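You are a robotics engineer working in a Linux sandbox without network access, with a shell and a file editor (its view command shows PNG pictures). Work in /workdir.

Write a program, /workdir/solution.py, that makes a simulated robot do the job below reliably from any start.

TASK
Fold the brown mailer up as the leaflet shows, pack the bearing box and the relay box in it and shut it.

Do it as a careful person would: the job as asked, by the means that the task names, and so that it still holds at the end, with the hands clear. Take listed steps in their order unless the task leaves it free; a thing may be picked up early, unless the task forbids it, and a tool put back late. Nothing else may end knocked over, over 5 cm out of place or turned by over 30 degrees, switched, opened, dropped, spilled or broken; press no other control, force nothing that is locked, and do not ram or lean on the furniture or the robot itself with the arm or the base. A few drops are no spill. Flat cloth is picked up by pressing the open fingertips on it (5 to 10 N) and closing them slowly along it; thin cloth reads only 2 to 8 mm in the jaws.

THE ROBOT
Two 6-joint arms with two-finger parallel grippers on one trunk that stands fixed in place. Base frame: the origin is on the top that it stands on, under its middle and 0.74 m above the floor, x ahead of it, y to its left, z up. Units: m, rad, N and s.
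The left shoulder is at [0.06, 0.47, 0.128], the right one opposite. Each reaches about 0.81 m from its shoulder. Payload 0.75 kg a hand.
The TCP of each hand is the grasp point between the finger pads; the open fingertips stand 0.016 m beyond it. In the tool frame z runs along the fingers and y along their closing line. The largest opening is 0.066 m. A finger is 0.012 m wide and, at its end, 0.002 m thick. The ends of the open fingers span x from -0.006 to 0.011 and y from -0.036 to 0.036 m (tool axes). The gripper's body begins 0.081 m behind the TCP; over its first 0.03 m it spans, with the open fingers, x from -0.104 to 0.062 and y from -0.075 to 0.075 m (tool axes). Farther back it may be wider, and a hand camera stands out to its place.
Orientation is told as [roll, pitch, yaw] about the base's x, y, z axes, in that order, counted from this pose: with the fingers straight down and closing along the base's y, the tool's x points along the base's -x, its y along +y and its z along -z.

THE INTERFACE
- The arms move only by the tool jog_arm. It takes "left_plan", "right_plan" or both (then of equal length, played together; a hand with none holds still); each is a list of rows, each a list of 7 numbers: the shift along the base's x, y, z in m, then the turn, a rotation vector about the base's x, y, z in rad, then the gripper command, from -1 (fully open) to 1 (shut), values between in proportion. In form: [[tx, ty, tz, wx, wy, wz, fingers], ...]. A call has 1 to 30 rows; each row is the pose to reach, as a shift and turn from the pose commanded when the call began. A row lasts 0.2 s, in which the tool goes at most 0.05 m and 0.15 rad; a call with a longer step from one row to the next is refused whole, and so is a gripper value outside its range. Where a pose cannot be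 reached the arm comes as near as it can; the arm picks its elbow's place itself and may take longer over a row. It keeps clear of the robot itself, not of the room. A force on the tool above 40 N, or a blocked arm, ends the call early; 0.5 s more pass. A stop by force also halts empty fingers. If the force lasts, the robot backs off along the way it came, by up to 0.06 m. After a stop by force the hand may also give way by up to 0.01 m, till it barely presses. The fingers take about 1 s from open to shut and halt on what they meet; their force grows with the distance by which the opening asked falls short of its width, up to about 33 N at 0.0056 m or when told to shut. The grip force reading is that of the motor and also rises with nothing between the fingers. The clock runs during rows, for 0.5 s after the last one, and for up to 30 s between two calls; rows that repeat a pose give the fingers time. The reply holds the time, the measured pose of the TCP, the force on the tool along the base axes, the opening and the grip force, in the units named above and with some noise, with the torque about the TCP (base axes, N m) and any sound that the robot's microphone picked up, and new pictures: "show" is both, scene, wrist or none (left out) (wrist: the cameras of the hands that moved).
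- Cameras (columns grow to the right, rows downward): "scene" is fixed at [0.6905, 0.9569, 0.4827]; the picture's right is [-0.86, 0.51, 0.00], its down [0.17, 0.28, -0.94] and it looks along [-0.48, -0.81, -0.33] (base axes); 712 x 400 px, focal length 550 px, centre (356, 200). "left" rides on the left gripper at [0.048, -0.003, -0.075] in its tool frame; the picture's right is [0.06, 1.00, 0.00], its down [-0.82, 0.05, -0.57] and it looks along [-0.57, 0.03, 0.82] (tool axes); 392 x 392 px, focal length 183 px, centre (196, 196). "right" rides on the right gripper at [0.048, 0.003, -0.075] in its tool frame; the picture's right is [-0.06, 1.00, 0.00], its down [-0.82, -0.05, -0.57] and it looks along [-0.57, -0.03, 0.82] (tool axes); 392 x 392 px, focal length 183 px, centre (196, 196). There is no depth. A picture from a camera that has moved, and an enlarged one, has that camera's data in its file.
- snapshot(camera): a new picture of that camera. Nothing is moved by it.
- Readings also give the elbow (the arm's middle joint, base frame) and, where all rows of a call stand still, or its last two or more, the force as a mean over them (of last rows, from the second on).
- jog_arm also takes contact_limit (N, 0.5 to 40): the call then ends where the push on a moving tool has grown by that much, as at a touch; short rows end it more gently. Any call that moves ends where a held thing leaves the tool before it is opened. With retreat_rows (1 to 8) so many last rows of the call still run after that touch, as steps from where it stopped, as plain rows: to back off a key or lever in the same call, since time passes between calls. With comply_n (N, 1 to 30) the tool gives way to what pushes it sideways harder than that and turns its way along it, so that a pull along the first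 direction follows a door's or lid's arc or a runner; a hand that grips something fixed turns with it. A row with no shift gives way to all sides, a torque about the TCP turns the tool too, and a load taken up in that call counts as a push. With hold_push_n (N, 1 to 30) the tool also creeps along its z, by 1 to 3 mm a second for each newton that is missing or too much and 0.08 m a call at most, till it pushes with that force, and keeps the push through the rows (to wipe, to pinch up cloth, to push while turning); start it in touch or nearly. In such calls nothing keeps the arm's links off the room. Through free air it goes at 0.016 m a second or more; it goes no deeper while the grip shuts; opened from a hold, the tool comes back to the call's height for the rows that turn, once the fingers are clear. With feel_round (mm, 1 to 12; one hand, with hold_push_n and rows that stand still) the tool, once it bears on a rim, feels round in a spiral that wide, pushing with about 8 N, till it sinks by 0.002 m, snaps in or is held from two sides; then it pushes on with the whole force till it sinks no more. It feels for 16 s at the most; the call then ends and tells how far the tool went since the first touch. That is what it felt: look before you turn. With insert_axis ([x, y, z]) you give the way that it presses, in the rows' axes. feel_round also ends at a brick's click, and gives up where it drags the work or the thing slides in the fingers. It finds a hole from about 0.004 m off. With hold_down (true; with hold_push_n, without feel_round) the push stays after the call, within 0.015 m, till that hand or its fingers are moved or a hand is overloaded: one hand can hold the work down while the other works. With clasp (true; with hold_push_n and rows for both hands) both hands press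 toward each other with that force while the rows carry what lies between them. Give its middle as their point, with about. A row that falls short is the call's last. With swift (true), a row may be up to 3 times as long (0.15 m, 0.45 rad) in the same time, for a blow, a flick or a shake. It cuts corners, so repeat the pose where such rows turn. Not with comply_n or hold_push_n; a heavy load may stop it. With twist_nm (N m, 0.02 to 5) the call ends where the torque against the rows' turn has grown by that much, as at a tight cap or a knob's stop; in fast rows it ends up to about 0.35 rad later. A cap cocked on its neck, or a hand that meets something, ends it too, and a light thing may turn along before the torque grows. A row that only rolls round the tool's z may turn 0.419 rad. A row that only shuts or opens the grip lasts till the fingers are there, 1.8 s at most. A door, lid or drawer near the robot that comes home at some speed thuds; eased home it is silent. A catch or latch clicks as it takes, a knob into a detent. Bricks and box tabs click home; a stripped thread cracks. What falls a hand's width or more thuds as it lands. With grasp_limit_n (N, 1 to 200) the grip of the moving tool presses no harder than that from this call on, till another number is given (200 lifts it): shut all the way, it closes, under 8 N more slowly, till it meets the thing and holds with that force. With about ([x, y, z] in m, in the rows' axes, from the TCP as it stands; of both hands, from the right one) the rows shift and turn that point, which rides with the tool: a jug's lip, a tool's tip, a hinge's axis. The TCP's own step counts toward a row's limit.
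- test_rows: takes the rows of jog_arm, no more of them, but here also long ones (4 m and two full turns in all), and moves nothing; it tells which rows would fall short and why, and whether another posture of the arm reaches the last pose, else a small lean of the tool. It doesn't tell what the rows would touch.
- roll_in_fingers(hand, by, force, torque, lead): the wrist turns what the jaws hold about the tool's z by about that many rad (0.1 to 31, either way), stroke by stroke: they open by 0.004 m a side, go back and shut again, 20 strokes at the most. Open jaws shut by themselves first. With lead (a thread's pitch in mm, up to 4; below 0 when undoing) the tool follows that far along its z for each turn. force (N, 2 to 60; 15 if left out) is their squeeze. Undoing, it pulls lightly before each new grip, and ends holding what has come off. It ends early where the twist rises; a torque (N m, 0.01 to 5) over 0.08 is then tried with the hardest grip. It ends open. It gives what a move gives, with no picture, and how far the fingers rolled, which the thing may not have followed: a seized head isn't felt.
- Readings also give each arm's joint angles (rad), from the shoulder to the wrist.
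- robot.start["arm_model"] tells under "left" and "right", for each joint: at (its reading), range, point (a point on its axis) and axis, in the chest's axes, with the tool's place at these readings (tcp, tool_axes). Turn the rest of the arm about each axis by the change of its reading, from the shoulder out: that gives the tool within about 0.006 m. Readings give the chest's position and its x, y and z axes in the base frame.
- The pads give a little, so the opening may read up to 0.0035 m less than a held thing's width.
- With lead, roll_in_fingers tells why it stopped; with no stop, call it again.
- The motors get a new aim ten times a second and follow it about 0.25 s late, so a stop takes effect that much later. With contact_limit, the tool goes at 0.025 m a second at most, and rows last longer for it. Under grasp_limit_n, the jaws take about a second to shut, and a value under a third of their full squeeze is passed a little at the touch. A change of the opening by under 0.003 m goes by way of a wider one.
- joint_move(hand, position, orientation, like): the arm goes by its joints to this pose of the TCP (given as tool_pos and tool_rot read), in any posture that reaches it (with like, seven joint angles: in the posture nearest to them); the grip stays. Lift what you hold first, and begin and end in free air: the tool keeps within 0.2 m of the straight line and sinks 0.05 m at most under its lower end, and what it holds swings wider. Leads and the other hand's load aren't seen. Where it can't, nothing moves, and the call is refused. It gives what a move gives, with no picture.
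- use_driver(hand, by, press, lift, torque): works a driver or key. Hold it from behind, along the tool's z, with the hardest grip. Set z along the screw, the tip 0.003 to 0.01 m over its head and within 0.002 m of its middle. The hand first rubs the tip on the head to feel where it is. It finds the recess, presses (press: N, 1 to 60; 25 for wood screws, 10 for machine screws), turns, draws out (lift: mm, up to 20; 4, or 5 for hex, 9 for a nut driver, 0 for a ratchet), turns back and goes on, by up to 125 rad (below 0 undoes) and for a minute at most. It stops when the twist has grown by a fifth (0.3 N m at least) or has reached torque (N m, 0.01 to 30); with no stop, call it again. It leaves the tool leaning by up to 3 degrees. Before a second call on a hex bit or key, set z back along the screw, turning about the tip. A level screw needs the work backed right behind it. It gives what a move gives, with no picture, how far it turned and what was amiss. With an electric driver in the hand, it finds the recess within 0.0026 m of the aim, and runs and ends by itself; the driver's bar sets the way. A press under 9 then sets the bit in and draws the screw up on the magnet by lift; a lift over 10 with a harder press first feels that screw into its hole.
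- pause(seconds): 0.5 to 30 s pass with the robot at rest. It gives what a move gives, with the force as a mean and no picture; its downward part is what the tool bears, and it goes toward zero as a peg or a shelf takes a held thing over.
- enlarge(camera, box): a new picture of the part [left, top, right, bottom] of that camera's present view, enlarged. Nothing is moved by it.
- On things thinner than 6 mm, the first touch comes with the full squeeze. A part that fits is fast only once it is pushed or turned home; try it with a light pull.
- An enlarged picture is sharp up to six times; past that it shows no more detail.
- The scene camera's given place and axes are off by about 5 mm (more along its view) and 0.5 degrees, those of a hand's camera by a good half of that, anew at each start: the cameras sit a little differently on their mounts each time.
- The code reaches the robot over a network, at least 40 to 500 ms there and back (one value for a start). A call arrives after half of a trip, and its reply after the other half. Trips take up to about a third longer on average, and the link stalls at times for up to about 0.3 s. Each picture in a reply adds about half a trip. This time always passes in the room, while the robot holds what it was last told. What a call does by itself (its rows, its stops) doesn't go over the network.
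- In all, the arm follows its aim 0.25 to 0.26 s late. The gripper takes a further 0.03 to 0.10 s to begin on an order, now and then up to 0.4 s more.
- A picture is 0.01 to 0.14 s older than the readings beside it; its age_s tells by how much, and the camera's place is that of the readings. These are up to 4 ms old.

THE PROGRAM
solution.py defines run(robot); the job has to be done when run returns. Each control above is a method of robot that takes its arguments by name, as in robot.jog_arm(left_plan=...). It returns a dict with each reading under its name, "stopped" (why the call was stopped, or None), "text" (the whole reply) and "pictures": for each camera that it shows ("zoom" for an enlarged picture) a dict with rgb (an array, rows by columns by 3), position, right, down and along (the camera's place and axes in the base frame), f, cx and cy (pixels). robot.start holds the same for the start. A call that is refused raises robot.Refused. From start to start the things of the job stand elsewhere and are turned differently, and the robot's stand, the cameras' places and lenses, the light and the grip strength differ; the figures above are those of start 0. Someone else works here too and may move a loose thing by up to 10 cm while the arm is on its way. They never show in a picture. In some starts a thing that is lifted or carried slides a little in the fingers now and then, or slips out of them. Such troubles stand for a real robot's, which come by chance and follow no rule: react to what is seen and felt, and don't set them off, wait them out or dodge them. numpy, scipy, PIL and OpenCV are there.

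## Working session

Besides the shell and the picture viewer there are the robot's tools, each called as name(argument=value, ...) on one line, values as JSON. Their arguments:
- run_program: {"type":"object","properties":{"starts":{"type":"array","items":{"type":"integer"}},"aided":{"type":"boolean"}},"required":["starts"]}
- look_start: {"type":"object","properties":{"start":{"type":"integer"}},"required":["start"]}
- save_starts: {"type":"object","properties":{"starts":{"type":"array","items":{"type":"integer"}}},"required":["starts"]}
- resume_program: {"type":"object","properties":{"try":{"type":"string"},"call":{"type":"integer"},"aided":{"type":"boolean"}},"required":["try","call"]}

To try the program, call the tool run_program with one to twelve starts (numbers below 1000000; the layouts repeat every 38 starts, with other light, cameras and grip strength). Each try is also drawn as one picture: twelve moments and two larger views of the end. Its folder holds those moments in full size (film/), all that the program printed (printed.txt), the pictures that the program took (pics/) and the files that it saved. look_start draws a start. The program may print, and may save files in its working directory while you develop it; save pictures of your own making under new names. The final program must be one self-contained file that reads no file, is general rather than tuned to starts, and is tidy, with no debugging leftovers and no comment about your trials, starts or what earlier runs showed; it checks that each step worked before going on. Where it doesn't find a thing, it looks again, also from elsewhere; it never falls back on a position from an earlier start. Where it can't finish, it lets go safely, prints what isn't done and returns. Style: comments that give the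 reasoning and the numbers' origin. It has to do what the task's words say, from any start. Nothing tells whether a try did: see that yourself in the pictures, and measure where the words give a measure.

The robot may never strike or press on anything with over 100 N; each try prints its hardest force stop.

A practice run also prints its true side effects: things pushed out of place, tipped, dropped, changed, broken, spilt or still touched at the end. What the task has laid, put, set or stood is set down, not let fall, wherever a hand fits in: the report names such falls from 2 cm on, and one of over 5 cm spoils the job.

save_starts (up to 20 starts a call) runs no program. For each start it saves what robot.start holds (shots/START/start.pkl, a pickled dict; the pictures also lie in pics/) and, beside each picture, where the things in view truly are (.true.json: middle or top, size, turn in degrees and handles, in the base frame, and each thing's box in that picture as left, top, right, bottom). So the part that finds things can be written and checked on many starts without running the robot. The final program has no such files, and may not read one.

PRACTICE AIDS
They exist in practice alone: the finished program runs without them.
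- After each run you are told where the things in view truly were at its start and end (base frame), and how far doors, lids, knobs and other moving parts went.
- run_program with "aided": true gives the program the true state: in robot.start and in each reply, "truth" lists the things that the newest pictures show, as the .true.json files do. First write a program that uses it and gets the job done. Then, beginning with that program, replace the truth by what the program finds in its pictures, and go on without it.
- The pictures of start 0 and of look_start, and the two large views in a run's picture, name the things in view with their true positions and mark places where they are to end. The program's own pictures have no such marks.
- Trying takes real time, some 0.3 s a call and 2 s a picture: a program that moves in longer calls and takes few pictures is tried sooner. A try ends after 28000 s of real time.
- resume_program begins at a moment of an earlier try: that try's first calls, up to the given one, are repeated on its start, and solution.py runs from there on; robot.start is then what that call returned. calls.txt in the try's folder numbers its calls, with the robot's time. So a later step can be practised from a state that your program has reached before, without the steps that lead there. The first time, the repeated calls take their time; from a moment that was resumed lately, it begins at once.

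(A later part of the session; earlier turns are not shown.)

```bash
cd /workdir && cat src/p2_see.py
```

```text
# -------------------------------------------------------------------- seeing

def camera_pose(picture):
    axes = np.array([picture["right"], picture["down"], picture["along"]]).T
    return pose(Rotation.from_matrix(axes).as_matrix(), np.array(picture["position"]) * 1000)


class View:
    """One picture, its camera's pose, and its pixels sorted into card, robot and the rest."""

    def __init__(self, picture, camera, tone=None):
        self.camera, self.focal = camera, picture["f"]
        self.centre = np.array([picture["cx"], picture["cy"]]) - 0.5
        rgb = picture["rgb"].astype(np.float32) + 4
        self.colour = np.log(cv2.GaussianBlur(rgb, (0, 0), 0.6))
        red, green, blue = cv2.split(cv2.GaussianBlur(rgb, (0, 0), 1.1))
        self.redness, self.blueness = np.log(red / green), np.log(blue / green)
        self.tone = tone or self.card_tone(green)
        redness, blueness, bright = self.tone
        self.redness -= redness
        self.blueness -= blueness
        # Card is 0.11 to 0.16 redder than table and walls; the robot has a third of its light.
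        self.card = (abs(self.redness - 0.04) < 0.1) & (abs(self.blueness + 0.05) < 0.25)
        self.card &= green > 0.2 * bright
        self.robot = (green < 0.5 * bright) & ~self.card
        self.kinds = np.float32(np.dstack([self.card, self.robot, ~(self.card | self.robot)]))
        self.votes = cv2.resize(self.kinds[..., 0] - self.kinds[..., 2], None,
                                fx=0.25, fy=0.25, interpolation=cv2.INTER_AREA)

    def card_tone(self, green):
        """Each camera has its own cast, so the card's colour is taken from the picture."""
        lit = green > 70
        level = np.percentile(self.redness[lit], 98)
        for _ in range(4):
            card = lit & (abs(self.redness - level) < 0.05)
            level = np.median(self.redness[card])
        return level, np.median(self.blueness[card]), np.median(green[card])

    def project(self, points):
        local = (points - self.camera[:3, 3]) @ self.camera[:3, :3]
        return local[..., :2] / np.maximum(local[..., 2:], 10) * self.focal + self.centre

    def on_plane(self, pixels, z):
        rays = lifted((pixels - self.centre) / self.focal, 1) @ self.camera[:3, :3].T
        reach = (z - self.camera[2, 3]) / np.minimum(rays[..., 2:], -1e-3)
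        return self.camera[:3, 3] + rays * reach

    def overlap(self, outlines):
        """Card pixels less background pixels under these polygons."""
        mask = np.zeros(self.votes.shape, np.uint8)
        for outline in outlines:
            cv2.fillPoly(mask, [np.int32(self.project(outline) * 4 - 6)], 1, shift=4)
        return self.votes[mask > 0].sum()


def sample(image, pixels, outside):
    pixels = pixels.astype(np.float32)
    return cv2.remap(image, pixels[..., 0], pixels[..., 1], cv2.INTER_LINEAR,
                     borderMode=cv2.BORDER_CONSTANT, borderValue=outside)


def ray_hits(frames, eye, points, own):
    """How far behind each point its line of sight meets each other panel (nan: misses)."""
    axes, places = frames[:, :3, :3], frames[:, None, :3, 3]
    start, end = (eye - places) @ axes, (points - places) @ axes
    share = start[..., 2] / (start[..., 2] - end[..., 2] + 1e-9)
    numbers = np.arange(len(frames))[:, None]
    hit = (panel_at(start + (end - start) * share[..., None]) == numbers) & (numbers != own)
    return np.where(hit & (share > 0), (share - 1) * norm(points - eye), np.nan)


Edges = namedtuple("Edges", "points panels slopes offsets strengths on_card")


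def find_edges(view, mailer, reach, root="floor", outline_only=False):
    """Seek, within reach pixels, the picture's edge for each rim point that should show."""
    frames, eye = mailer.panel_frames(), view.camera[:3, 3]
    chosen = RIDES[NAMES.index(root)][RIM_PANEL]
    panels, crease = RIM_PANEL[chosen], RIM_CREASE[chosen]
    axes = frames[panels, :3, :3]
    points = np.einsum("nij,nj->ni", axes, RIM_POINT[chosen]) + frames[panels, :3, 3]
    outward = np.einsum("nij,nj->ni", axes, RIM_NORMAL[chosen])
    facing = (axes[:, :, 2] * unit(eye - points)).sum(1)
    # Inside a crease the face ends early, at the mitre; outside it runs on a little.
    bend = np.array([mailer.angles[name] for name in NAMES])[crease] * np.sign(facing)
    mitre = np.clip(np.tan(np.radians(bend) / 2), -0.6, 2)
    points += HALF_CARD * (axes[:, :, 2] * np.sign(facing)[:, None] - outward * mitre[:, None])
    pixels = view.project(points)
    along = unit(view.project(points + np.cross(axes[:, :, 2], outward)) - pixels)
    across = along[:, ::-1] * (1, -1)
    across *= np.sign(((view.project(points + outward) - pixels) * across).sum(1))[:, None]
    hidden = (ray_hits(frames, eye, points - 2 * outward, panels) < 0).any(0)
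    backed = np.isfinite(ray_hits(frames, eye, points + 7 * outward, panels)).any(0)
    keep = ~hidden & (abs(facing) > 0.17) & ((crease == 0) | (abs(bend) > 40) | ~backed)
    keep &= ~(backed & outline_only)

    # Colour profiles across the edge, in half pixels, with 6 pixels to spare at each end.
    steps = np.arange(-2 * reach - 12, 2 * reach + 13) / 2
    line = pixels[:, None] + across[:, None] * steps[:, None]
    left, middle, right = (sample(view.colour, line + k * along[:, None], 0) for k in (-2, 0, 2))
    colour = (left + middle + right) / 3
    card, robot, ground = np.moveaxis(sample(view.kinds, line, (0, 1, 0)) > 0.5, -1, 0)

    def at(profile, shift):
        return profile[:, 12 + int(2 * shift):len(steps) - 12 + int(2 * shift)]

    def jump(shift):
        return norm(at(colour, shift + 1) - at(colour, shift - 1))

    step = jump(0)
    good = (step >= jump(-0.5)) & (step > jump(0.5)) & at(card, -2.5) & ~at(robot, 6)
    good &= norm(at(colour, -2) - at(colour, -4)) < 0.5 * step + 0.04
    good &= norm(at(left - right, 0)) < 1.3 * step
    good &= at(ground, 6) | (not outline_only)
    strengths = good * np.clip((step - 0.05) / 0.08, 0, 1)
    best = (strengths * np.exp(-(steps[12:-12] / reach) ** 2)).argmax(1)
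    strengths = strengths[np.arange(len(best)), best]
    centre = len(steps) // 2
    keep &= (strengths > 0) | ~(robot[:, centre - 10] | robot[:, centre + 12])
    slopes = np.stack([((view.project(points + axis) - pixels) * across).sum(1)
                       for axis in np.eye(3)], 1)
    return Edges(*(values[keep] for values in (
        points, panels, slopes, steps[12:-12][best], strengths, ~ground[:, centre - 8])))


def evidence(views, mailer, root="floor"):
    """Edges found count for a belief; edges missed, and bare table, count against it."""
    found = [find_edges(view, mailer, 3, root) for view in views]
    return np.concatenate([e.strengths * np.exp(-(e.offsets / 3) ** 2) - 0.3 - 0.7 * ~e.on_card
                           for e in found])


def scan_angle(views, mailer, name, low, high):
    options = [mailer.folded({name: angle}) for angle in np.arange(low, high + 1, 3.0)]
    return max(options, key=lambda option: evidence(views, option, name).sum()
               - abs(option.angles[name] - mailer.angles[name]) / 20)


def scan_place(views, mailer, reach, swing):
    """Coarse search by silhouette: a grid of 25 mm and 15 degrees, then ever finer steps."""
    local = Mailer(np.eye(4), mailer.angles).outlines()

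    def score(option):
        outlines = [carry(option.frame, outline) for outline in local]
        return sum(view.overlap(outlines) for view in views)

    shifts = np.arange(-reach, reach + 1, 25)
    moves = grid(shifts, shifts, np.arange(-swing, swing + 1, 15))
    mailer = max((mailer.shifted(*move) for move in moves), key=score)
    for size in (12, 8, 5, 3):
        moves = grid(*[(0, -size, size)] * 3) * (1, 1, 0.5)
        mailer = max((mailer.shifted(*move) for move in moves), key=score)
    return mailer


def fit(views, mailer, doubts, reaches, place_doubt=(15, 15, 8), camera_doubt=(1, 0.004)):
    """Gauss-Newton fit of the model to the edges.

    Unknown are the mailer's place, the creases named in doubts and a small
    correction of each camera (mm, rad); each is tied to its first value by its doubt.
    """
    first, cameras, names = mailer, [view.camera for view in views], list(doubts)
    scale = np.r_[place_doubt, list(doubts.values()), np.tile(np.repeat(camera_doubt, 3), len(views))]
    state, head = np.zeros(len(scale)), 3 + len(names)
    for reach in reaches:
        frames, blocks = mailer.panel_frames(), []
        for number, view in enumerate(views):
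            edges = find_edges(view, mailer, reach, outline_only=reach > 5)
            block = np.zeros((len(edges.points), len(scale)))
            block[:, :2] = edges.slopes[:, :2]
            block[:, 2] = np.radians(np.cross(edges.points - mailer.frame[:3, 3], edges.slopes)[:, 2])
            for column, name in enumerate(names, 3):
                index, panel = NAMES.index(name), PANELS[name]
                moments = np.cross(edges.points - carry(frames[index], panel.point), edges.slopes)
                axis = np.radians(frames[index, :3, :3] @ panel.axis)
                block[:, column] = moments @ axis * RIDES[index][edges.panels]
            block[:, head + 6 * number:][:, :6] = -np.c_[
                edges.slopes, np.cross(edges.points - view.camera[:3, 3], edges.slopes)]
            blocks.append((block * scale, edges.offsets, edges.strengths))
        slopes, offsets, strengths = map(np.concatenate, zip(*blocks))
        step = np.zeros(len(scale))
        for spread in (reach, reach / 2, reach / 4, reach / 4):
            # Neighbouring points share their errors, so each is trusted to 1.5 pixels only.
            weights = strengths / (1 + ((offsets - slopes @ step) / spread) ** 2) / 1.5 ** 2
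            weighted = slopes.T * weights
            step = np.linalg.solve(weighted @ slopes + np.eye(len(scale)), weighted @ offsets - state)
        state += step
        values = state * scale
        mailer = first.shifted(*values[:3]).folded(
            {name: first.angles[name] + change for name, change in zip(names, values[3:])})
        for view, camera, change in zip(views, cameras, values[head:].reshape(-1, 6)):
            view.camera = pose(turn(change[3:]) @ camera[:3, :3], camera[:3, 3] + change[:3])
    return mailer


def fit_camera(view, mailer, doubt):
    """Find a camera's true pose from the flat blank; gives how well the edges then agree."""
    given, outlines = view.camera, mailer.outlines()

    def score(camera):
        view.camera = camera
        return view.overlap(outlines)

    for size in (1, 0.7, 0.5, 0.3, 0.2):
        options = [hinge(given[:3, 3], move) @ given
                   for move in grid(*[(0, -size, size)] * 3) * doubt[1]]
        view.camera = given = max(options, key=score)
    fit([view], mailer, {}, (16, 12, 8, 6, 4, 3, 3), (0.01, 0.01, 0.01), doubt)
    return evidence([view], mailer)


def match(views, mailer, expected, reach):
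    """Fit the whole model, coarse to fine; gives it and how well it agrees (0.7 at best)."""
    mailer = scan_place(views, mailer, reach, 45 if reach else 0)
    mailer = fit(views, mailer, dict.fromkeys(expected, 3), (10, 8, 6, 4, 3))
    for name, (low, _, high) in expected.items():
        mailer = scan_angle(views, mailer, name, low, high)
    doubts = {name: 4 if name in expected else 1.5 for name in NAMES if mailer.angles[name]}
    mailer = fit(views, mailer, doubts, (4, 3, 3, 2))
    found = evidence(views, mailer)
    return mailer, found.sum() / max(len(found), 100)


Item = namedtuple("Item", "name size hue")
ITEMS = (Item("bearing box", (48, 48, 16), "blue"), Item("relay box", (62, 36, 17), "yellow"))


def item_pixels(view, item):
    if item.hue == "blue":
        return (view.blueness > 0.55) & (view.redness < -0.42)
    return (view.blueness < -0.55) & (view.redness > -0.2)


def find_item(view, item, floor=0.0):
    """The best match for a small box lying at this height: (agreement, x, y, yaw) or None.

    The white label splits its coloured top, so patches less than a box's length
    apart are joined, and the hull round them is compared with the box's outline.
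    """
    mask = cv2.morphologyEx(np.uint8(item_pixels(view, item)), cv2.MORPH_OPEN, np.ones((2, 2)))
    pixels = np.argwhere(mask)[:, ::-1] - 0.5
    spots = view.on_plane(pixels, floor + item.size[2] * 0.7)[:, :2]
    within = (abs(spots - (170, 0)) < (300, 520)).all(1)
    pixels, spots = pixels[within], spots[within]
    corners = grid((-0.5, 0.5), (-0.5, 0.5), (0, 1)) * item.size + Z_AXIS * floor
    ways = np.c_[cos(np.arange(0, 360, 10)), sin(np.arange(0, 360, 10))].T
    matches = []
    for _ in range(5):
        if len(spots) < 40:
            break
        seeds = spots[::len(spots) // 40]
        middle = max(seeds, key=lambda seed: (norm(spots - seed) < 40).sum())
        middle = spots[norm(spots - middle) < 70].mean(0)
        near = norm(spots - middle) < 60
        extent = (pixels[near] @ ways).max(0)
        pixels, spots = pixels[~near], spots[~near]

        def misfit(place):
            return (view.project(carry(on_table(*place), corners)) @ ways).max(0) - extent

        best = min((least_squares(misfit, [*middle, yaw], loss="soft_l1", max_nfev=25)
                    for yaw in (0, 45, 90, 135)), key=lambda result: result.cost)
        width = (extent[:18] + extent[18:]).mean()
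        matches.append((1 - 10 * best.fun.std() / width - 5 * abs(best.fun.mean()) / width, *best.x))
    return max(matches, default=None)
```

```bash
cd /workdir && cat src/p3_move.py && cat dev/h.py
```

```text
# -------------------------------------------------------------------- moving

NO_PUSH = (0, 0, 0)
OPEN = 66


class Goal(namedtuple("Goal", "x y z spin out back gap finger push",
                      defaults=(0, 0, 0, OPEN, 0, NO_PUSH))):
    """A pose of the fingertips, told for the left hand; the right hand mirrors it in x.

    At spin 0 the jaws close along y, at 90 along x. The hand leans away from the
    mailer's middle by out and toward the lid by back. finger says which point is
    meant: 0 is between the fingertips; 1 is the front (spin 0) or outer (spin 90)
    fingertip and -1 the other one. push is the force to exert there.
    """

    def but(self, **changes):
        return self._replace(**changes)

    def by(self, x=0, y=0, z=0, **changes):
        return self._replace(x=self.x + x, y=self.y + y, z=self.z + z, **changes)

    def toward(self, other, share):
        return Goal(*(a + (np.asarray(b) - a) * share for a, b in zip(self, other)))

    @property
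    def place(self):
        return np.array(self[:3], float)

    @property
    def axes(self):
        return Rotation.from_euler("XYZ", [-self.back, self.out, self.spin], True).as_matrix()

    @property
    def point(self):
        """The point that is meant, in tool axes: the fingertips end 16 mm beyond the TCP."""
        return np.array([2.5, self.finger * self.gap / 2, 16])


def leaning(axes):
    back, out, spin = Rotation.from_matrix(axes).as_euler("XYZ", True)
    return dict(spin=wrap(spin - 40) + 40, out=out, back=-back)


class Arm:
    """One arm's kinematics, with its sag, friction and softness made up for."""

    JOINTS = [0, 1, 3, 4, 5, 6]                              # the third reading is no joint
    SAG = np.array([0, 2.8, 2, 12, 8, 0]) * 1e-3             # rad per N m of own weight
    FRICTION = np.array([3, 9, 8, 4.5, 4.7, 3.5]) * 1e-3     # rad by which a joint trails
    SOFTNESS = np.array([20, 3.8, 4, 16, 26, 100]) * 1e-3    # rad per N m of load

    def __init__(self, start, name):
        self.name, self.side, self.mark = name, *((1, "+") if name == "left" else (-1, "-"))
        model = start["arm_model"][name]
        chest = pose(np.array(start["chest axes"]).T, np.array(start["chest position"]) * 1000)
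        self.zero = np.array(model["at"])[self.JOINTS]
        self.range = np.array(model["range"])[self.JOINTS]
        self.points = carry(chest, np.array(model["point"])[self.JOINTS] * 1000)
        self.axes = unit(np.array(model["axis"])[self.JOINTS] @ chest[:3, :3].T)
        axes = Rotation.from_matrix(chest[:3, :3] @ np.array(model["tool_axes"]).T).as_matrix()
        self.tool = pose(axes, carry(chest, np.array(model["tcp"]) * 1000))
        self.offsets, self.mount = np.zeros(6), np.eye(4)    # found by Rig.calibrate
        self.goal = Goal(0, 0, 0)
        self.read(start)
        self.rest()
        self.commanded = self.forward(self.joints - 0.8 * self.sag(self.joints))[0]

    def forward(self, joints):
        """The tool's pose, and each joint's point and axis."""
        frame, points, axes = np.eye(4), [], []
        for point, axis, angle in zip(self.points, self.axes, joints - self.zero):
            points.append(carry(frame, point))
            axes.append(frame[:3, :3] @ axis)
            frame = frame @ hinge(point, axis * angle)
        return frame @ self.tool, np.array(points), np.array(axes)

    def solve(self, target, joints):
        for _ in range(40):
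            tool, points, axes = self.forward(joints)
            error = np.r_[(target - tool)[:3, 3] / 1000, turn_between(tool, target)]
            if abs(error).max() < 1e-5:
                break
            slopes = np.c_[np.cross(axes, tool[:3, 3] - points) / 1000, axes]
            step = np.linalg.solve(slopes @ slopes.T + 1e-6 * np.eye(6), slopes @ error)
            joints = joints + step * min(1, 0.4 / abs(step).max())
        return joints

    def sag(self, joints):
        tool, points, axes = self.forward(joints)
        masses = ((1, 0.8, 0.3 * points[1] + 0.7 * points[2]), (2, 0.75, (points[2] + points[4]) / 2),
                  (5, 0.9, points[4] + 90 * tool[:3, 2] - 10 * tool[:3, 0]))
        return self.SAG * sum((np.cross(centre - points, -9.81e-3 * kg * Z_AXIS) * axes).sum(1)
                              * (np.arange(6) <= link) for link, kg, centre in masses)

    def read(self, reply):
        axes = Rotation.from_euler("xyz", reply[self.name + "_tool_rot"]).as_matrix() * (-1, 1, -1)
        self.reading = pose(axes, np.array(reply[self.name + "_tool_pos"]) * 1000)
        coarse = np.array(reply[self.name + "_joint angles"])[self.JOINTS]
        fine = self.solve(self.reading, coarse)
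        self.joints = fine if abs(fine - coarse).max() < 0.02 else coarse
        self.width = reply[self.name + "_grip_width"] * 1000
        self.actual = self.forward(self.joints + self.offsets)[0]

    def rest(self):
        """Take the place where the hand is as its aim."""
        self.aim, self.aimed_joints = self.actual, self.joints
        self.goal = self.goal.but(push=NO_PUSH)
        self.lead, self.bias = np.zeros(6), np.zeros(3)

    def pose_of(self, goal, frame):
        flip = np.array([self.side, 1, 1])
        axes = flip[:, None] * goal.axes * (1, -self.side, -1)
        return frame @ pose(axes, goal.place * flip - axes @ (goal.point * (1, self.side, 1)))

    def goal_of(self, tool, frame, **changes):
        goal, flip, local = self.goal.but(**changes), np.array([self.side, 1, 1]), inverse(frame) @ tool
        x, y, z = carry(local, goal.point * (1, self.side, 1)) * flip
        axes = flip[:, None] * local[:3, :3] * (1, -self.side, -1)
        return goal.but(x=x, y=y, z=z, **leaning(axes))

    def command(self, goal, frame):
        """The pose to ask for so that the fingertips truly reach the goal and push there."""
        self.goal, self.aim = goal, self.pose_of(goal, frame)
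        target = pose(self.aim[:3, :3], self.aim[:3, 3] + self.bias)
        joints = self.solve(target, self.aimed_joints + self.offsets) - self.offsets
        joints = np.clip(joints, self.range[:, 0] + 0.05, self.range[:, 1] - 0.05)
        self.lead = np.clip(self.lead + 5 * (joints - self.aimed_joints), -self.FRICTION, self.FRICTION)
        self.aimed_joints = joints
        tool, points, axes = self.forward(joints + self.offsets)
        force = frame[:3, :3] @ np.multiply(goal.push, (self.side, 1, 1))
        levers = (carry(tool, goal.point * (1, self.side, 1)) - points) / 1000
        torques = (np.cross(levers, force) * axes).sum(1)
        return self.forward(joints + self.lead - self.sag(joints) + self.SOFTNESS * torques)[0]


# Where the mailer is worked on: between the arms, its lid toward the robot, and
# just far enough out for a hand that leans back by 57 degrees to clear the mast.
BENCH = on_table(210, 0, 90)
HOME = Goal(160, -10, 130, out=15)    # clear of the mailer in any shape, and in full view of it


class Rig:
    """The two arms and the cameras, and what is believed about the mailer."""

    def __init__(self, robot):
        self.robot = robot
        self.arms = self.left, self.right = Arm(robot.start, "left"), Arm(robot.start, "right")
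        self.scene = View(robot.start["pictures"]["scene"], camera_pose(robot.start["pictures"]["scene"]))
        self.mailer = Mailer(BENCH)
        self.tones, self.clicks = {}, 0

    def other(self, arm):
        return self.right if arm is self.left else self.left

    def call(self, control, **arguments):
        reply = getattr(self.robot, control)(**arguments)
        self.clicks += sum(line.count("click") for line in reply["text"].splitlines()
                           if line.startswith("heard"))
        if "left_tool_pos" in reply:
            for arm in self.arms:
                arm.read(reply)
        return reply

    def wait(self, seconds):
        self.call("pause", seconds=seconds)

    def here(self, arm, frame=None, **changes):
        """The hand's last goal, moved to where the fingertips have really got."""
        frame = self.mailer.frame if frame is None else frame
        x, y, z = arm.goal_of(arm.actual, frame).place
        return arm.goal_of(arm.aim, frame).but(x=x, y=y, z=z, **changes)

    def go(self, plans, speed=125, dwell=0, trim=0, frame=None, **options):
        """Move hands through their goals at speed mm/s; False if something stopped them.

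        dwell is the number of rows (0.2 s) to stay at the end. With trim, that share
        of the error left at the end is taken off the moves that follow.
        """
        frame = self.mailer.frame if frame is None else frame
        paths = {}
        for arm, goals in plans.items():
            goals, paths[arm] = [goals] if isinstance(goals, Goal) else goals, []
            last = arm.goal_of(arm.aim, frame, finger=goals[0].finger)
            for goal in goals:
                # A row takes at most 7.5 degrees, 14 mm of opening and 8 N.
                count = int(0.999 * max(
                    norm(goal.place - last.place) * 5 / speed, abs(goal.gap - last.gap) / 14,
                    norm(np.subtract(goal[3:6], last[3:6])) / 7.5,
                    norm(np.subtract(goal.push, last.push)) / 8)) + 1
                paths[arm] += [last.toward(goal, (k + 1) / count) for k in range(count)]
                last = goal
        count = max(map(len, paths.values())) + dwell
        rows = [{arm: (arm.command(path[min(k, len(path) - 1)], frame), arm.goal.gap)
                 for arm, path in paths.items()} for k in range(count)]
        arrived = self.play(rows, options)
        for arm in plans:
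            if arrived:
                arm.bias = np.clip(arm.bias + trim * (arm.aim - arm.actual)[:3, 3], -25, 25)
        return arrived

    def play(self, rows, options):
        """Send rows, each {arm: (pose, opening)}, in calls of 30."""
        while rows:
            rows = self.in_short_steps(rows)
            batch, plans = rows[:30], {}
            for arm in batch[0]:
                plans[arm.name + "_plan"] = [
                    np.r_[(row[arm][0] - arm.commanded)[:3, 3] / 1000,
                          turn_between(arm.commanded, row[arm][0]),
                          np.clip(1 - 2 * row[arm][1] / OPEN, -1, 1)].round(6).tolist() for row in batch]
            reply = self.call("jog_arm", **plans, **options)
            if not reply["stopped"] and "out of reach" not in reply["text"]:
                for arm in batch[0]:
                    arm.commanded = batch[-1][arm][0]
                rows = rows[30:]
                continue
            standing = {arm: (arm.commanded, arm.goal.gap) for arm in self.arms}
            for arm in self.arms:
                arm.commanded = arm.reading
            # A panel that gives way between the jaws is reported as a lost hold: carry on.
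            lost = re.search(r"row (\d+).*left the tool", reply["text"])
            if not lost:
                for arm in self.arms:
                    arm.rest()
                return False
            rows = [{**standing, **row} for row in rows[min(int(lost[1]), len(rows) - 1):]]
        return True

    @staticmethod
    def in_short_steps(rows):
        """Split every step that exceeds the interface's 50 mm or 0.15 rad."""
        result, last = [], {arm: arm.commanded for arm in rows[0]}
        for row in rows:
            moves = {arm: (turn_between(last[arm], row[arm][0]), (row[arm][0] - last[arm])[:3, 3])
                     for arm in row}
            count = int(max(max(norm(spin) / 0.147, norm(shift) / 49) for spin, shift in moves.values())) + 1
            for share in np.arange(1, count + 1) / count:
                result.append({arm: (pose(turn(spin * share) @ last[arm][:3, :3],
                                          last[arm][:3, 3] + shift * share), row[arm][1])
                               for arm, (spin, shift) in moves.items()})
            last = {arm: row[arm][0] for arm in row}
        return result

    def press(self, goals, force, frame=None):
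        """Set fingertips down on a surface and press; the joints' give sets the force."""
        self.go({arm: [goal.by(z=30), goal.by(z=8)] for arm, goal in goals.items()}, trim=0.6, frame=frame)
        self.go({arm: [goal.by(z=1), goal.but(push=(0, 0, -8))] for arm, goal in goals.items()},
                20, frame=frame)
        self.go({arm: self.here(arm, frame, push=force) for arm in goals}, frame=frame)

    def lift(self, arms, height=40, frame=None):
        """Take the push off first, or the hand's spring would flick the work away."""
        eased = {arm: self.here(arm, frame, push=NO_PUSH) for arm in arms}
        self.go({arm: [goal, goal.by(z=height)] for arm, goal in eased.items()}, frame=frame)

    def hand_view(self, arm):
        picture = self.call("snapshot", camera=arm.name)["pictures"][arm.name]
        on_tool = inverse(arm.reading) @ camera_pose(picture)
        return View(picture, arm.actual @ on_tool @ arm.mount, self.tones.get(arm.name))

    def scene_view(self, middle=None):
        """The scene camera, enlarged to 0.9 mm a pixel like a hand's camera."""
        middle = carry(self.mailer.frame, (0, 30, 60)) if middle is None else middle
        half = np.array([320, 180]) * self.scene.focal / norm(middle - self.scene.camera[:3, 3])
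        half = np.minimum(half, self.scene.centre)
        pixel = np.clip(self.scene.project(middle), half, 2 * self.scene.centre - half)
        box = [int(value) for value in (*(pixel - half), *(pixel + half))]
        picture = self.call("enlarge", camera="scene", box=box)["pictures"]["zoom"]
        return View(picture, self.scene.camera, self.tones.get("scene"))

    def stand_back(self, arms):
        self.go({arm: HOME for arm in arms}, 175, dwell=1, trim=0.5, frame=BENCH)

    def look(self, arms, expected=None, move=True):
        """Update the belief. expected gives (lowest, likely, highest) for creases that moved."""
        expected = expected or {}
        guess = self.mailer.folded({name: angles[1] for name, angles in expected.items()})
        if move:
            self.stand_back(arms)
        for attempt in range(3):
            views = [self.hand_view(arm) for arm in arms] + [self.scene_view()]
            mailer, agreement = match(views, guess, expected, (0, 125, 175)[attempt])
            if agreement > 0.3:
                self.mailer = mailer
                return mailer.angles
            self.go({arm: self.here(arm).by(z=25) for arm in arms}, dwell=1)
        raise Failed("the mailer was not found in the expected shape")

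    def calibrate(self):
        """Find the blank, and from views of it the arms' joint offsets and the cameras' mounts."""
        for attempt in range(3):
            self.go({arm: Goal(170, 30 - 40 * attempt, 170) for arm in self.arms}, dwell=1, frame=BENCH)
            self.tones = {}
            views = [self.hand_view(arm) for arm in self.arms] + [self.scene_view(BENCH[:3, 3])]
            self.tones = {name: view.tone for name, view in zip(("left", "right", "scene"), views)}
            self.mailer = scan_place(views, Mailer(on_table(190, 0, 0)), 125 + 50 * attempt, 180)
            shots = []
            for goal in (Goal(170, 0, 130, 70, 5, -10), Goal(130, 30, 100, 40, 25, 15), Goal(150, 20, 120),
                         Goal(130, 0, 80, -35, 20, -20), Goal(150, 10, 110, -70, 15, 5), HOME):
                self.go({arm: goal for arm in self.arms}, dwell=1, trim=0.5, frame=BENCH)
                for arm in self.arms:
                    view = self.hand_view(arm)
                    on_tool = inverse(arm.actual) @ view.camera @ inverse(arm.mount)
                    shots.append((arm, arm.joints, on_tool, view))
            self.fit_arms(shots, (15, 0.06))
            if self.fit_arms(shots, (4, 0.015)):
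                view = self.scene_view()
                fit_camera(view, self.mailer, (6, 0.012))
                self.scene.camera = view.camera
                return
            for arm in self.arms:
                arm.offsets, arm.mount = np.zeros(6), np.eye(4)
        raise Failed("the flat mailer was not found")

    def fit_arms(self, shots, doubt):
        """One round of the calibration; True if most views agree on the result."""
        blank, seen = self.mailer, []
        for arm, joints, on_tool, view in shots:
            if fit_camera(view, blank, doubt).mean() > 0.3:
                edges = find_edges(view, blank, 3)
                seen.append((arm, joints, on_tool, view.camera, edges.points[::4], edges.slopes[::4]))
        # The errors to expect: joint offsets, mount shift, mount turn; then the blank's place.
        scale = np.array(([0.015] * 3 + [0.05] * 3 + [2] * 3 + [0.005] * 3) * 2 + [15, 15, 3])

        def misfit(state):
            values = state * scale
            for arm, own in zip(self.arms, values[:24].reshape(2, 12)):
                arm.offsets, arm.mount = own[:6], pose(turn(own[9:]), own[6:9])
            self.mailer = blank.shifted(*values[24:])
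            moved, errors = self.mailer.frame @ inverse(blank.frame), [state]
            for arm, joints, on_tool, camera, points, slopes in seen:
                model = arm.forward(joints + arm.offsets)[0] @ on_tool @ arm.mount
                errors.append(((carry(camera @ inverse(model) @ moved, points) - points) * slopes).sum(1))
            return np.concatenate(errors)

        errors = misfit(least_squares(misfit, np.zeros(27), loss="soft_l1", max_nfev=30).x)
        for arm, joints, on_tool, view in shots:
            view.camera = arm.forward(joints + arm.offsets)[0] @ on_tool @ arm.mount
        for arm in self.arms:
            arm.aim = arm.actual = arm.forward(arm.joints + arm.offsets)[0]
        return len(seen) >= len(shots) - 2 and errors.std() < 1.5
import sys,pickle,glob,time,traceback
import sol
from sol import *
np.set_printoptions(precision=1,suppress=True,linewidth=200)
TN={'front wall':'front','back wall':'back','lid':'lid','tuck flap':'flap'}
for a,b in(('right','+'),('left','-')):
    for c,d in(('front ear','front ear'),('back ear','back ear'),('lid wing','wing'),('outer wall','outer'),('wall top','top'),('inner wall','inner')): TN[a+' '+c]=d+b
def sh(k): return k.replace('ront ','').replace('ack e','e')
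class Dev(Job):
    cheat=False
    def __init__(s,robot):
        s.n=0;s.tang={};s.things={};s.shown={};s.Mt=None;s.pics={};s.note(robot.start);s.Ms=s.Mt;super().__init__(robot)
    def __getstate__(s): return {k:v for k,v in s.__dict__.items() if k not in('robot','r')}
    def note(s,r):
        if 'truth' not in r: return
        s.fresh=[]
        for t in r['truth']:
            n=t['name'].replace('brown mailer ','')
            if n in TN: s.tang[TN[n]]=t['now'];s.fresh.append(TN[n])
            else: s.things[n]=t
            if n=='brown mailer': s.Mt=on_table(t['centre'][0]*1e3,t['centre'][1]*1e3,t['yaw']);s.tilt=t.get('tilt')
    def call(s,c,**k):
        r=super().call(c,**k);s.n+=1;s.note(r)
        extra=[l for l in r['text'].split('\n') if not l.startswith(('left_','right_','chest','time_s','stops so far','hardest'))] if c in('jog_arm','pause') else []
        st=[f for f in traceback.extract_stack() if f.filename.endswith('sol.py') and f.name not in('go','play','call','<lambda>')]
        w='/'.join('%s:%d'%(f.name,f.lineno) for f in st[-2:])
        if extra: print('  !!',s.n,w,[e[:150] for e in extra])
        if c in('jog_arm','pause'):
            s.t=r['time_s'];F=s.mailer.frame;o=[]
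            for a in s.arms:
                if a.name+'_plan' in k:
                    p=a.goal_of(a.actual,F).place;q=a.goal_of(a.aim,F).place
                    o.append('%s%s e%s F%s w%.0f'%(a.mark,p.round().astype(int),(p-q).round().astype(int),(np.array(r[a.name+'_force'])@F[:3,:3]*[a.side,1,1]).round().astype(int),a.width))
                    if a.joints[1]<-.3: print('  posture',s.n,w,a.joints[1].round(2))
            ch=' '.join('%s=%.0f'%(sh(n),v) for n,v in s.tang.items() if abs(v-s.shown.get(n,0))>=1.5 and not s.shown.update({n:v}))
            if s.Mt is not None:
                D=inverse(s.Ms)@s.Mt
                if norm(D[:2,3])>1.9 or abs(yaw_of(D))>1.1 or s.tilt: ch+=' dM(%.0f %.0f %.0f) t%s'%(*D[:2,3],yaw_of(D),s.tilt);s.Ms=s.Mt
            print(s.n,w,*o,'|',ch,*['!!']*len(extra),file=LOG)
        else: s.pics[k['camera']]=list(r['pictures'].values())[0]
        return r
    def hand_view(s,arm):
        v=super().hand_view(arm);v.src=(s.pics[arm.name],v.camera,v.tone);return v
    def scene_view(s,m=None):
        v=super().scene_view(m);v.src=(s.pics['scene'],v.camera,v.tone);return v
def go(robot,src=None,first=0,last=99,cheat=False,fn=None):
    global LOG
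    sys.stdout=open('out.txt','w',buffering=1);LOG=open('log.txt','w',buffering=1)
    if src:
        import os
        c=[pickle.load(open(f,'rb')) for f in glob.glob('/workdir/runs/%s/state_%02d_*'%(src,first-1))]
        j=min(c,key=lambda j:norm(j.left.reading[:3,3]-np.array(robot.start['left_tool_pos'])*1e3)+norm(j.right.reading[:3,3]-np.array(robot.start['right_tool_pos'])*1e3)+abs(j.t-robot.start['time_s']))
        j.robot=robot;j.note(robot.start)
        for a in j.arms: a.read(robot.start)
    else: j=Dev(robot)
    m0,f0=sol.match,sol.find_item
    def match(views,guess,expected,*a):
        t=time.process_time();m,q=m0(views,guess,expected,*a);t=time.process_time()-t
        pickle.dump(dict(views=[v.src for v in views],guess=guess,expected=expected,args=a,Mt=j.Mt,tang=dict(j.tang),est=m,D=getattr(j,'D',None)),open('look_%03d.pkl'%j.n,'wb'))
        o='look %d q%.2f %.0fs M(%.0f %.0f %.0f) '%(j.n,q,t,*m.frame[:2,3],yaw_of(m.frame))+' '.join('%s=%.0f'%(sh(n),m.angles[n]) for n in expected)
        if j.Mt is not None:
            D=inverse(j.D@j.Mt)@m.frame
            o+=' err(%.1f %.1f %.1f) '%(*D[:2,3],yaw_of(D))+' '.join('%s:%.0f/%.0f'%(sh(n),m.angles[n],v) for n,v in j.tang.items() if abs(v-m.angles[n])>3.5)
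            if cheat:
                if norm(D[:2,3])>2.5 or abs(yaw_of(D))>1.3: m=Mailer(j.D@j.Mt,m.angles)
                m=m.folded({n:(v if abs(v)>1 else 0) for n,v in j.tang.items()});q=1
        print(o,file=LOG);return m,q
    def find_item(view,item,*a):
        r=f0(view,item,*a);t=j.things.get(item.name)
        if hasattr(view,'src'): pickle.dump(dict(view=view.src,item=item,args=a,true=t),open('item_%03d.pkl'%j.n,'wb'))
        print('item',j.n,item.name,r and '%.2f %s'%(r[0],np.array(r[1:])),t and (t['centre'],t['yaw']),file=LOG)
        if cheat and t and not(r and r[0]>.6 and norm(np.array(t['centre'][:2])*1e3-r[1:3])<6): return (1,t['centre'][0]*1e3,t['centre'][1]*1e3,t['yaw'])
        return r
    sol.match=match;sol.find_item=find_item
    if fn: return fn(j)
    for i,(name,f) in enumerate(j.steps()):
        if not first<=i<=last: continue
        print('==',i,name,file=LOG)
        try: f()
        except Exception as e:
            print('FAILED',i,name,j.n,repr(e))
            if not isinstance(e,Failed): traceback.print_exc(file=sys.stdout)
            j.scene_view();return
        if i==0 and j.Mt is not None:
            j.D=pose(np.eye(3),j.mailer.frame[:3,3]-j.Mt[:3,3]);print('cal',j.D[:2,3],'%.1f'%wrap(yaw_of(j.mailer.frame)-yaw_of(j.Mt)),*[x for a in j.arms for x in((a.offsets*1e3).round().astype(int),a.mount[:3,3])])
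        j.wait(.5);pickle.dump(j,open('state_%02d_%d.pkl'%(i,j.n),'wb'));print('ok%d@%d'%(i,j.n),end=' ',flush=True)
    if last>50: j.withdraw()
    j.scene_view();print('DONE t=%.0f'%j.t)
```

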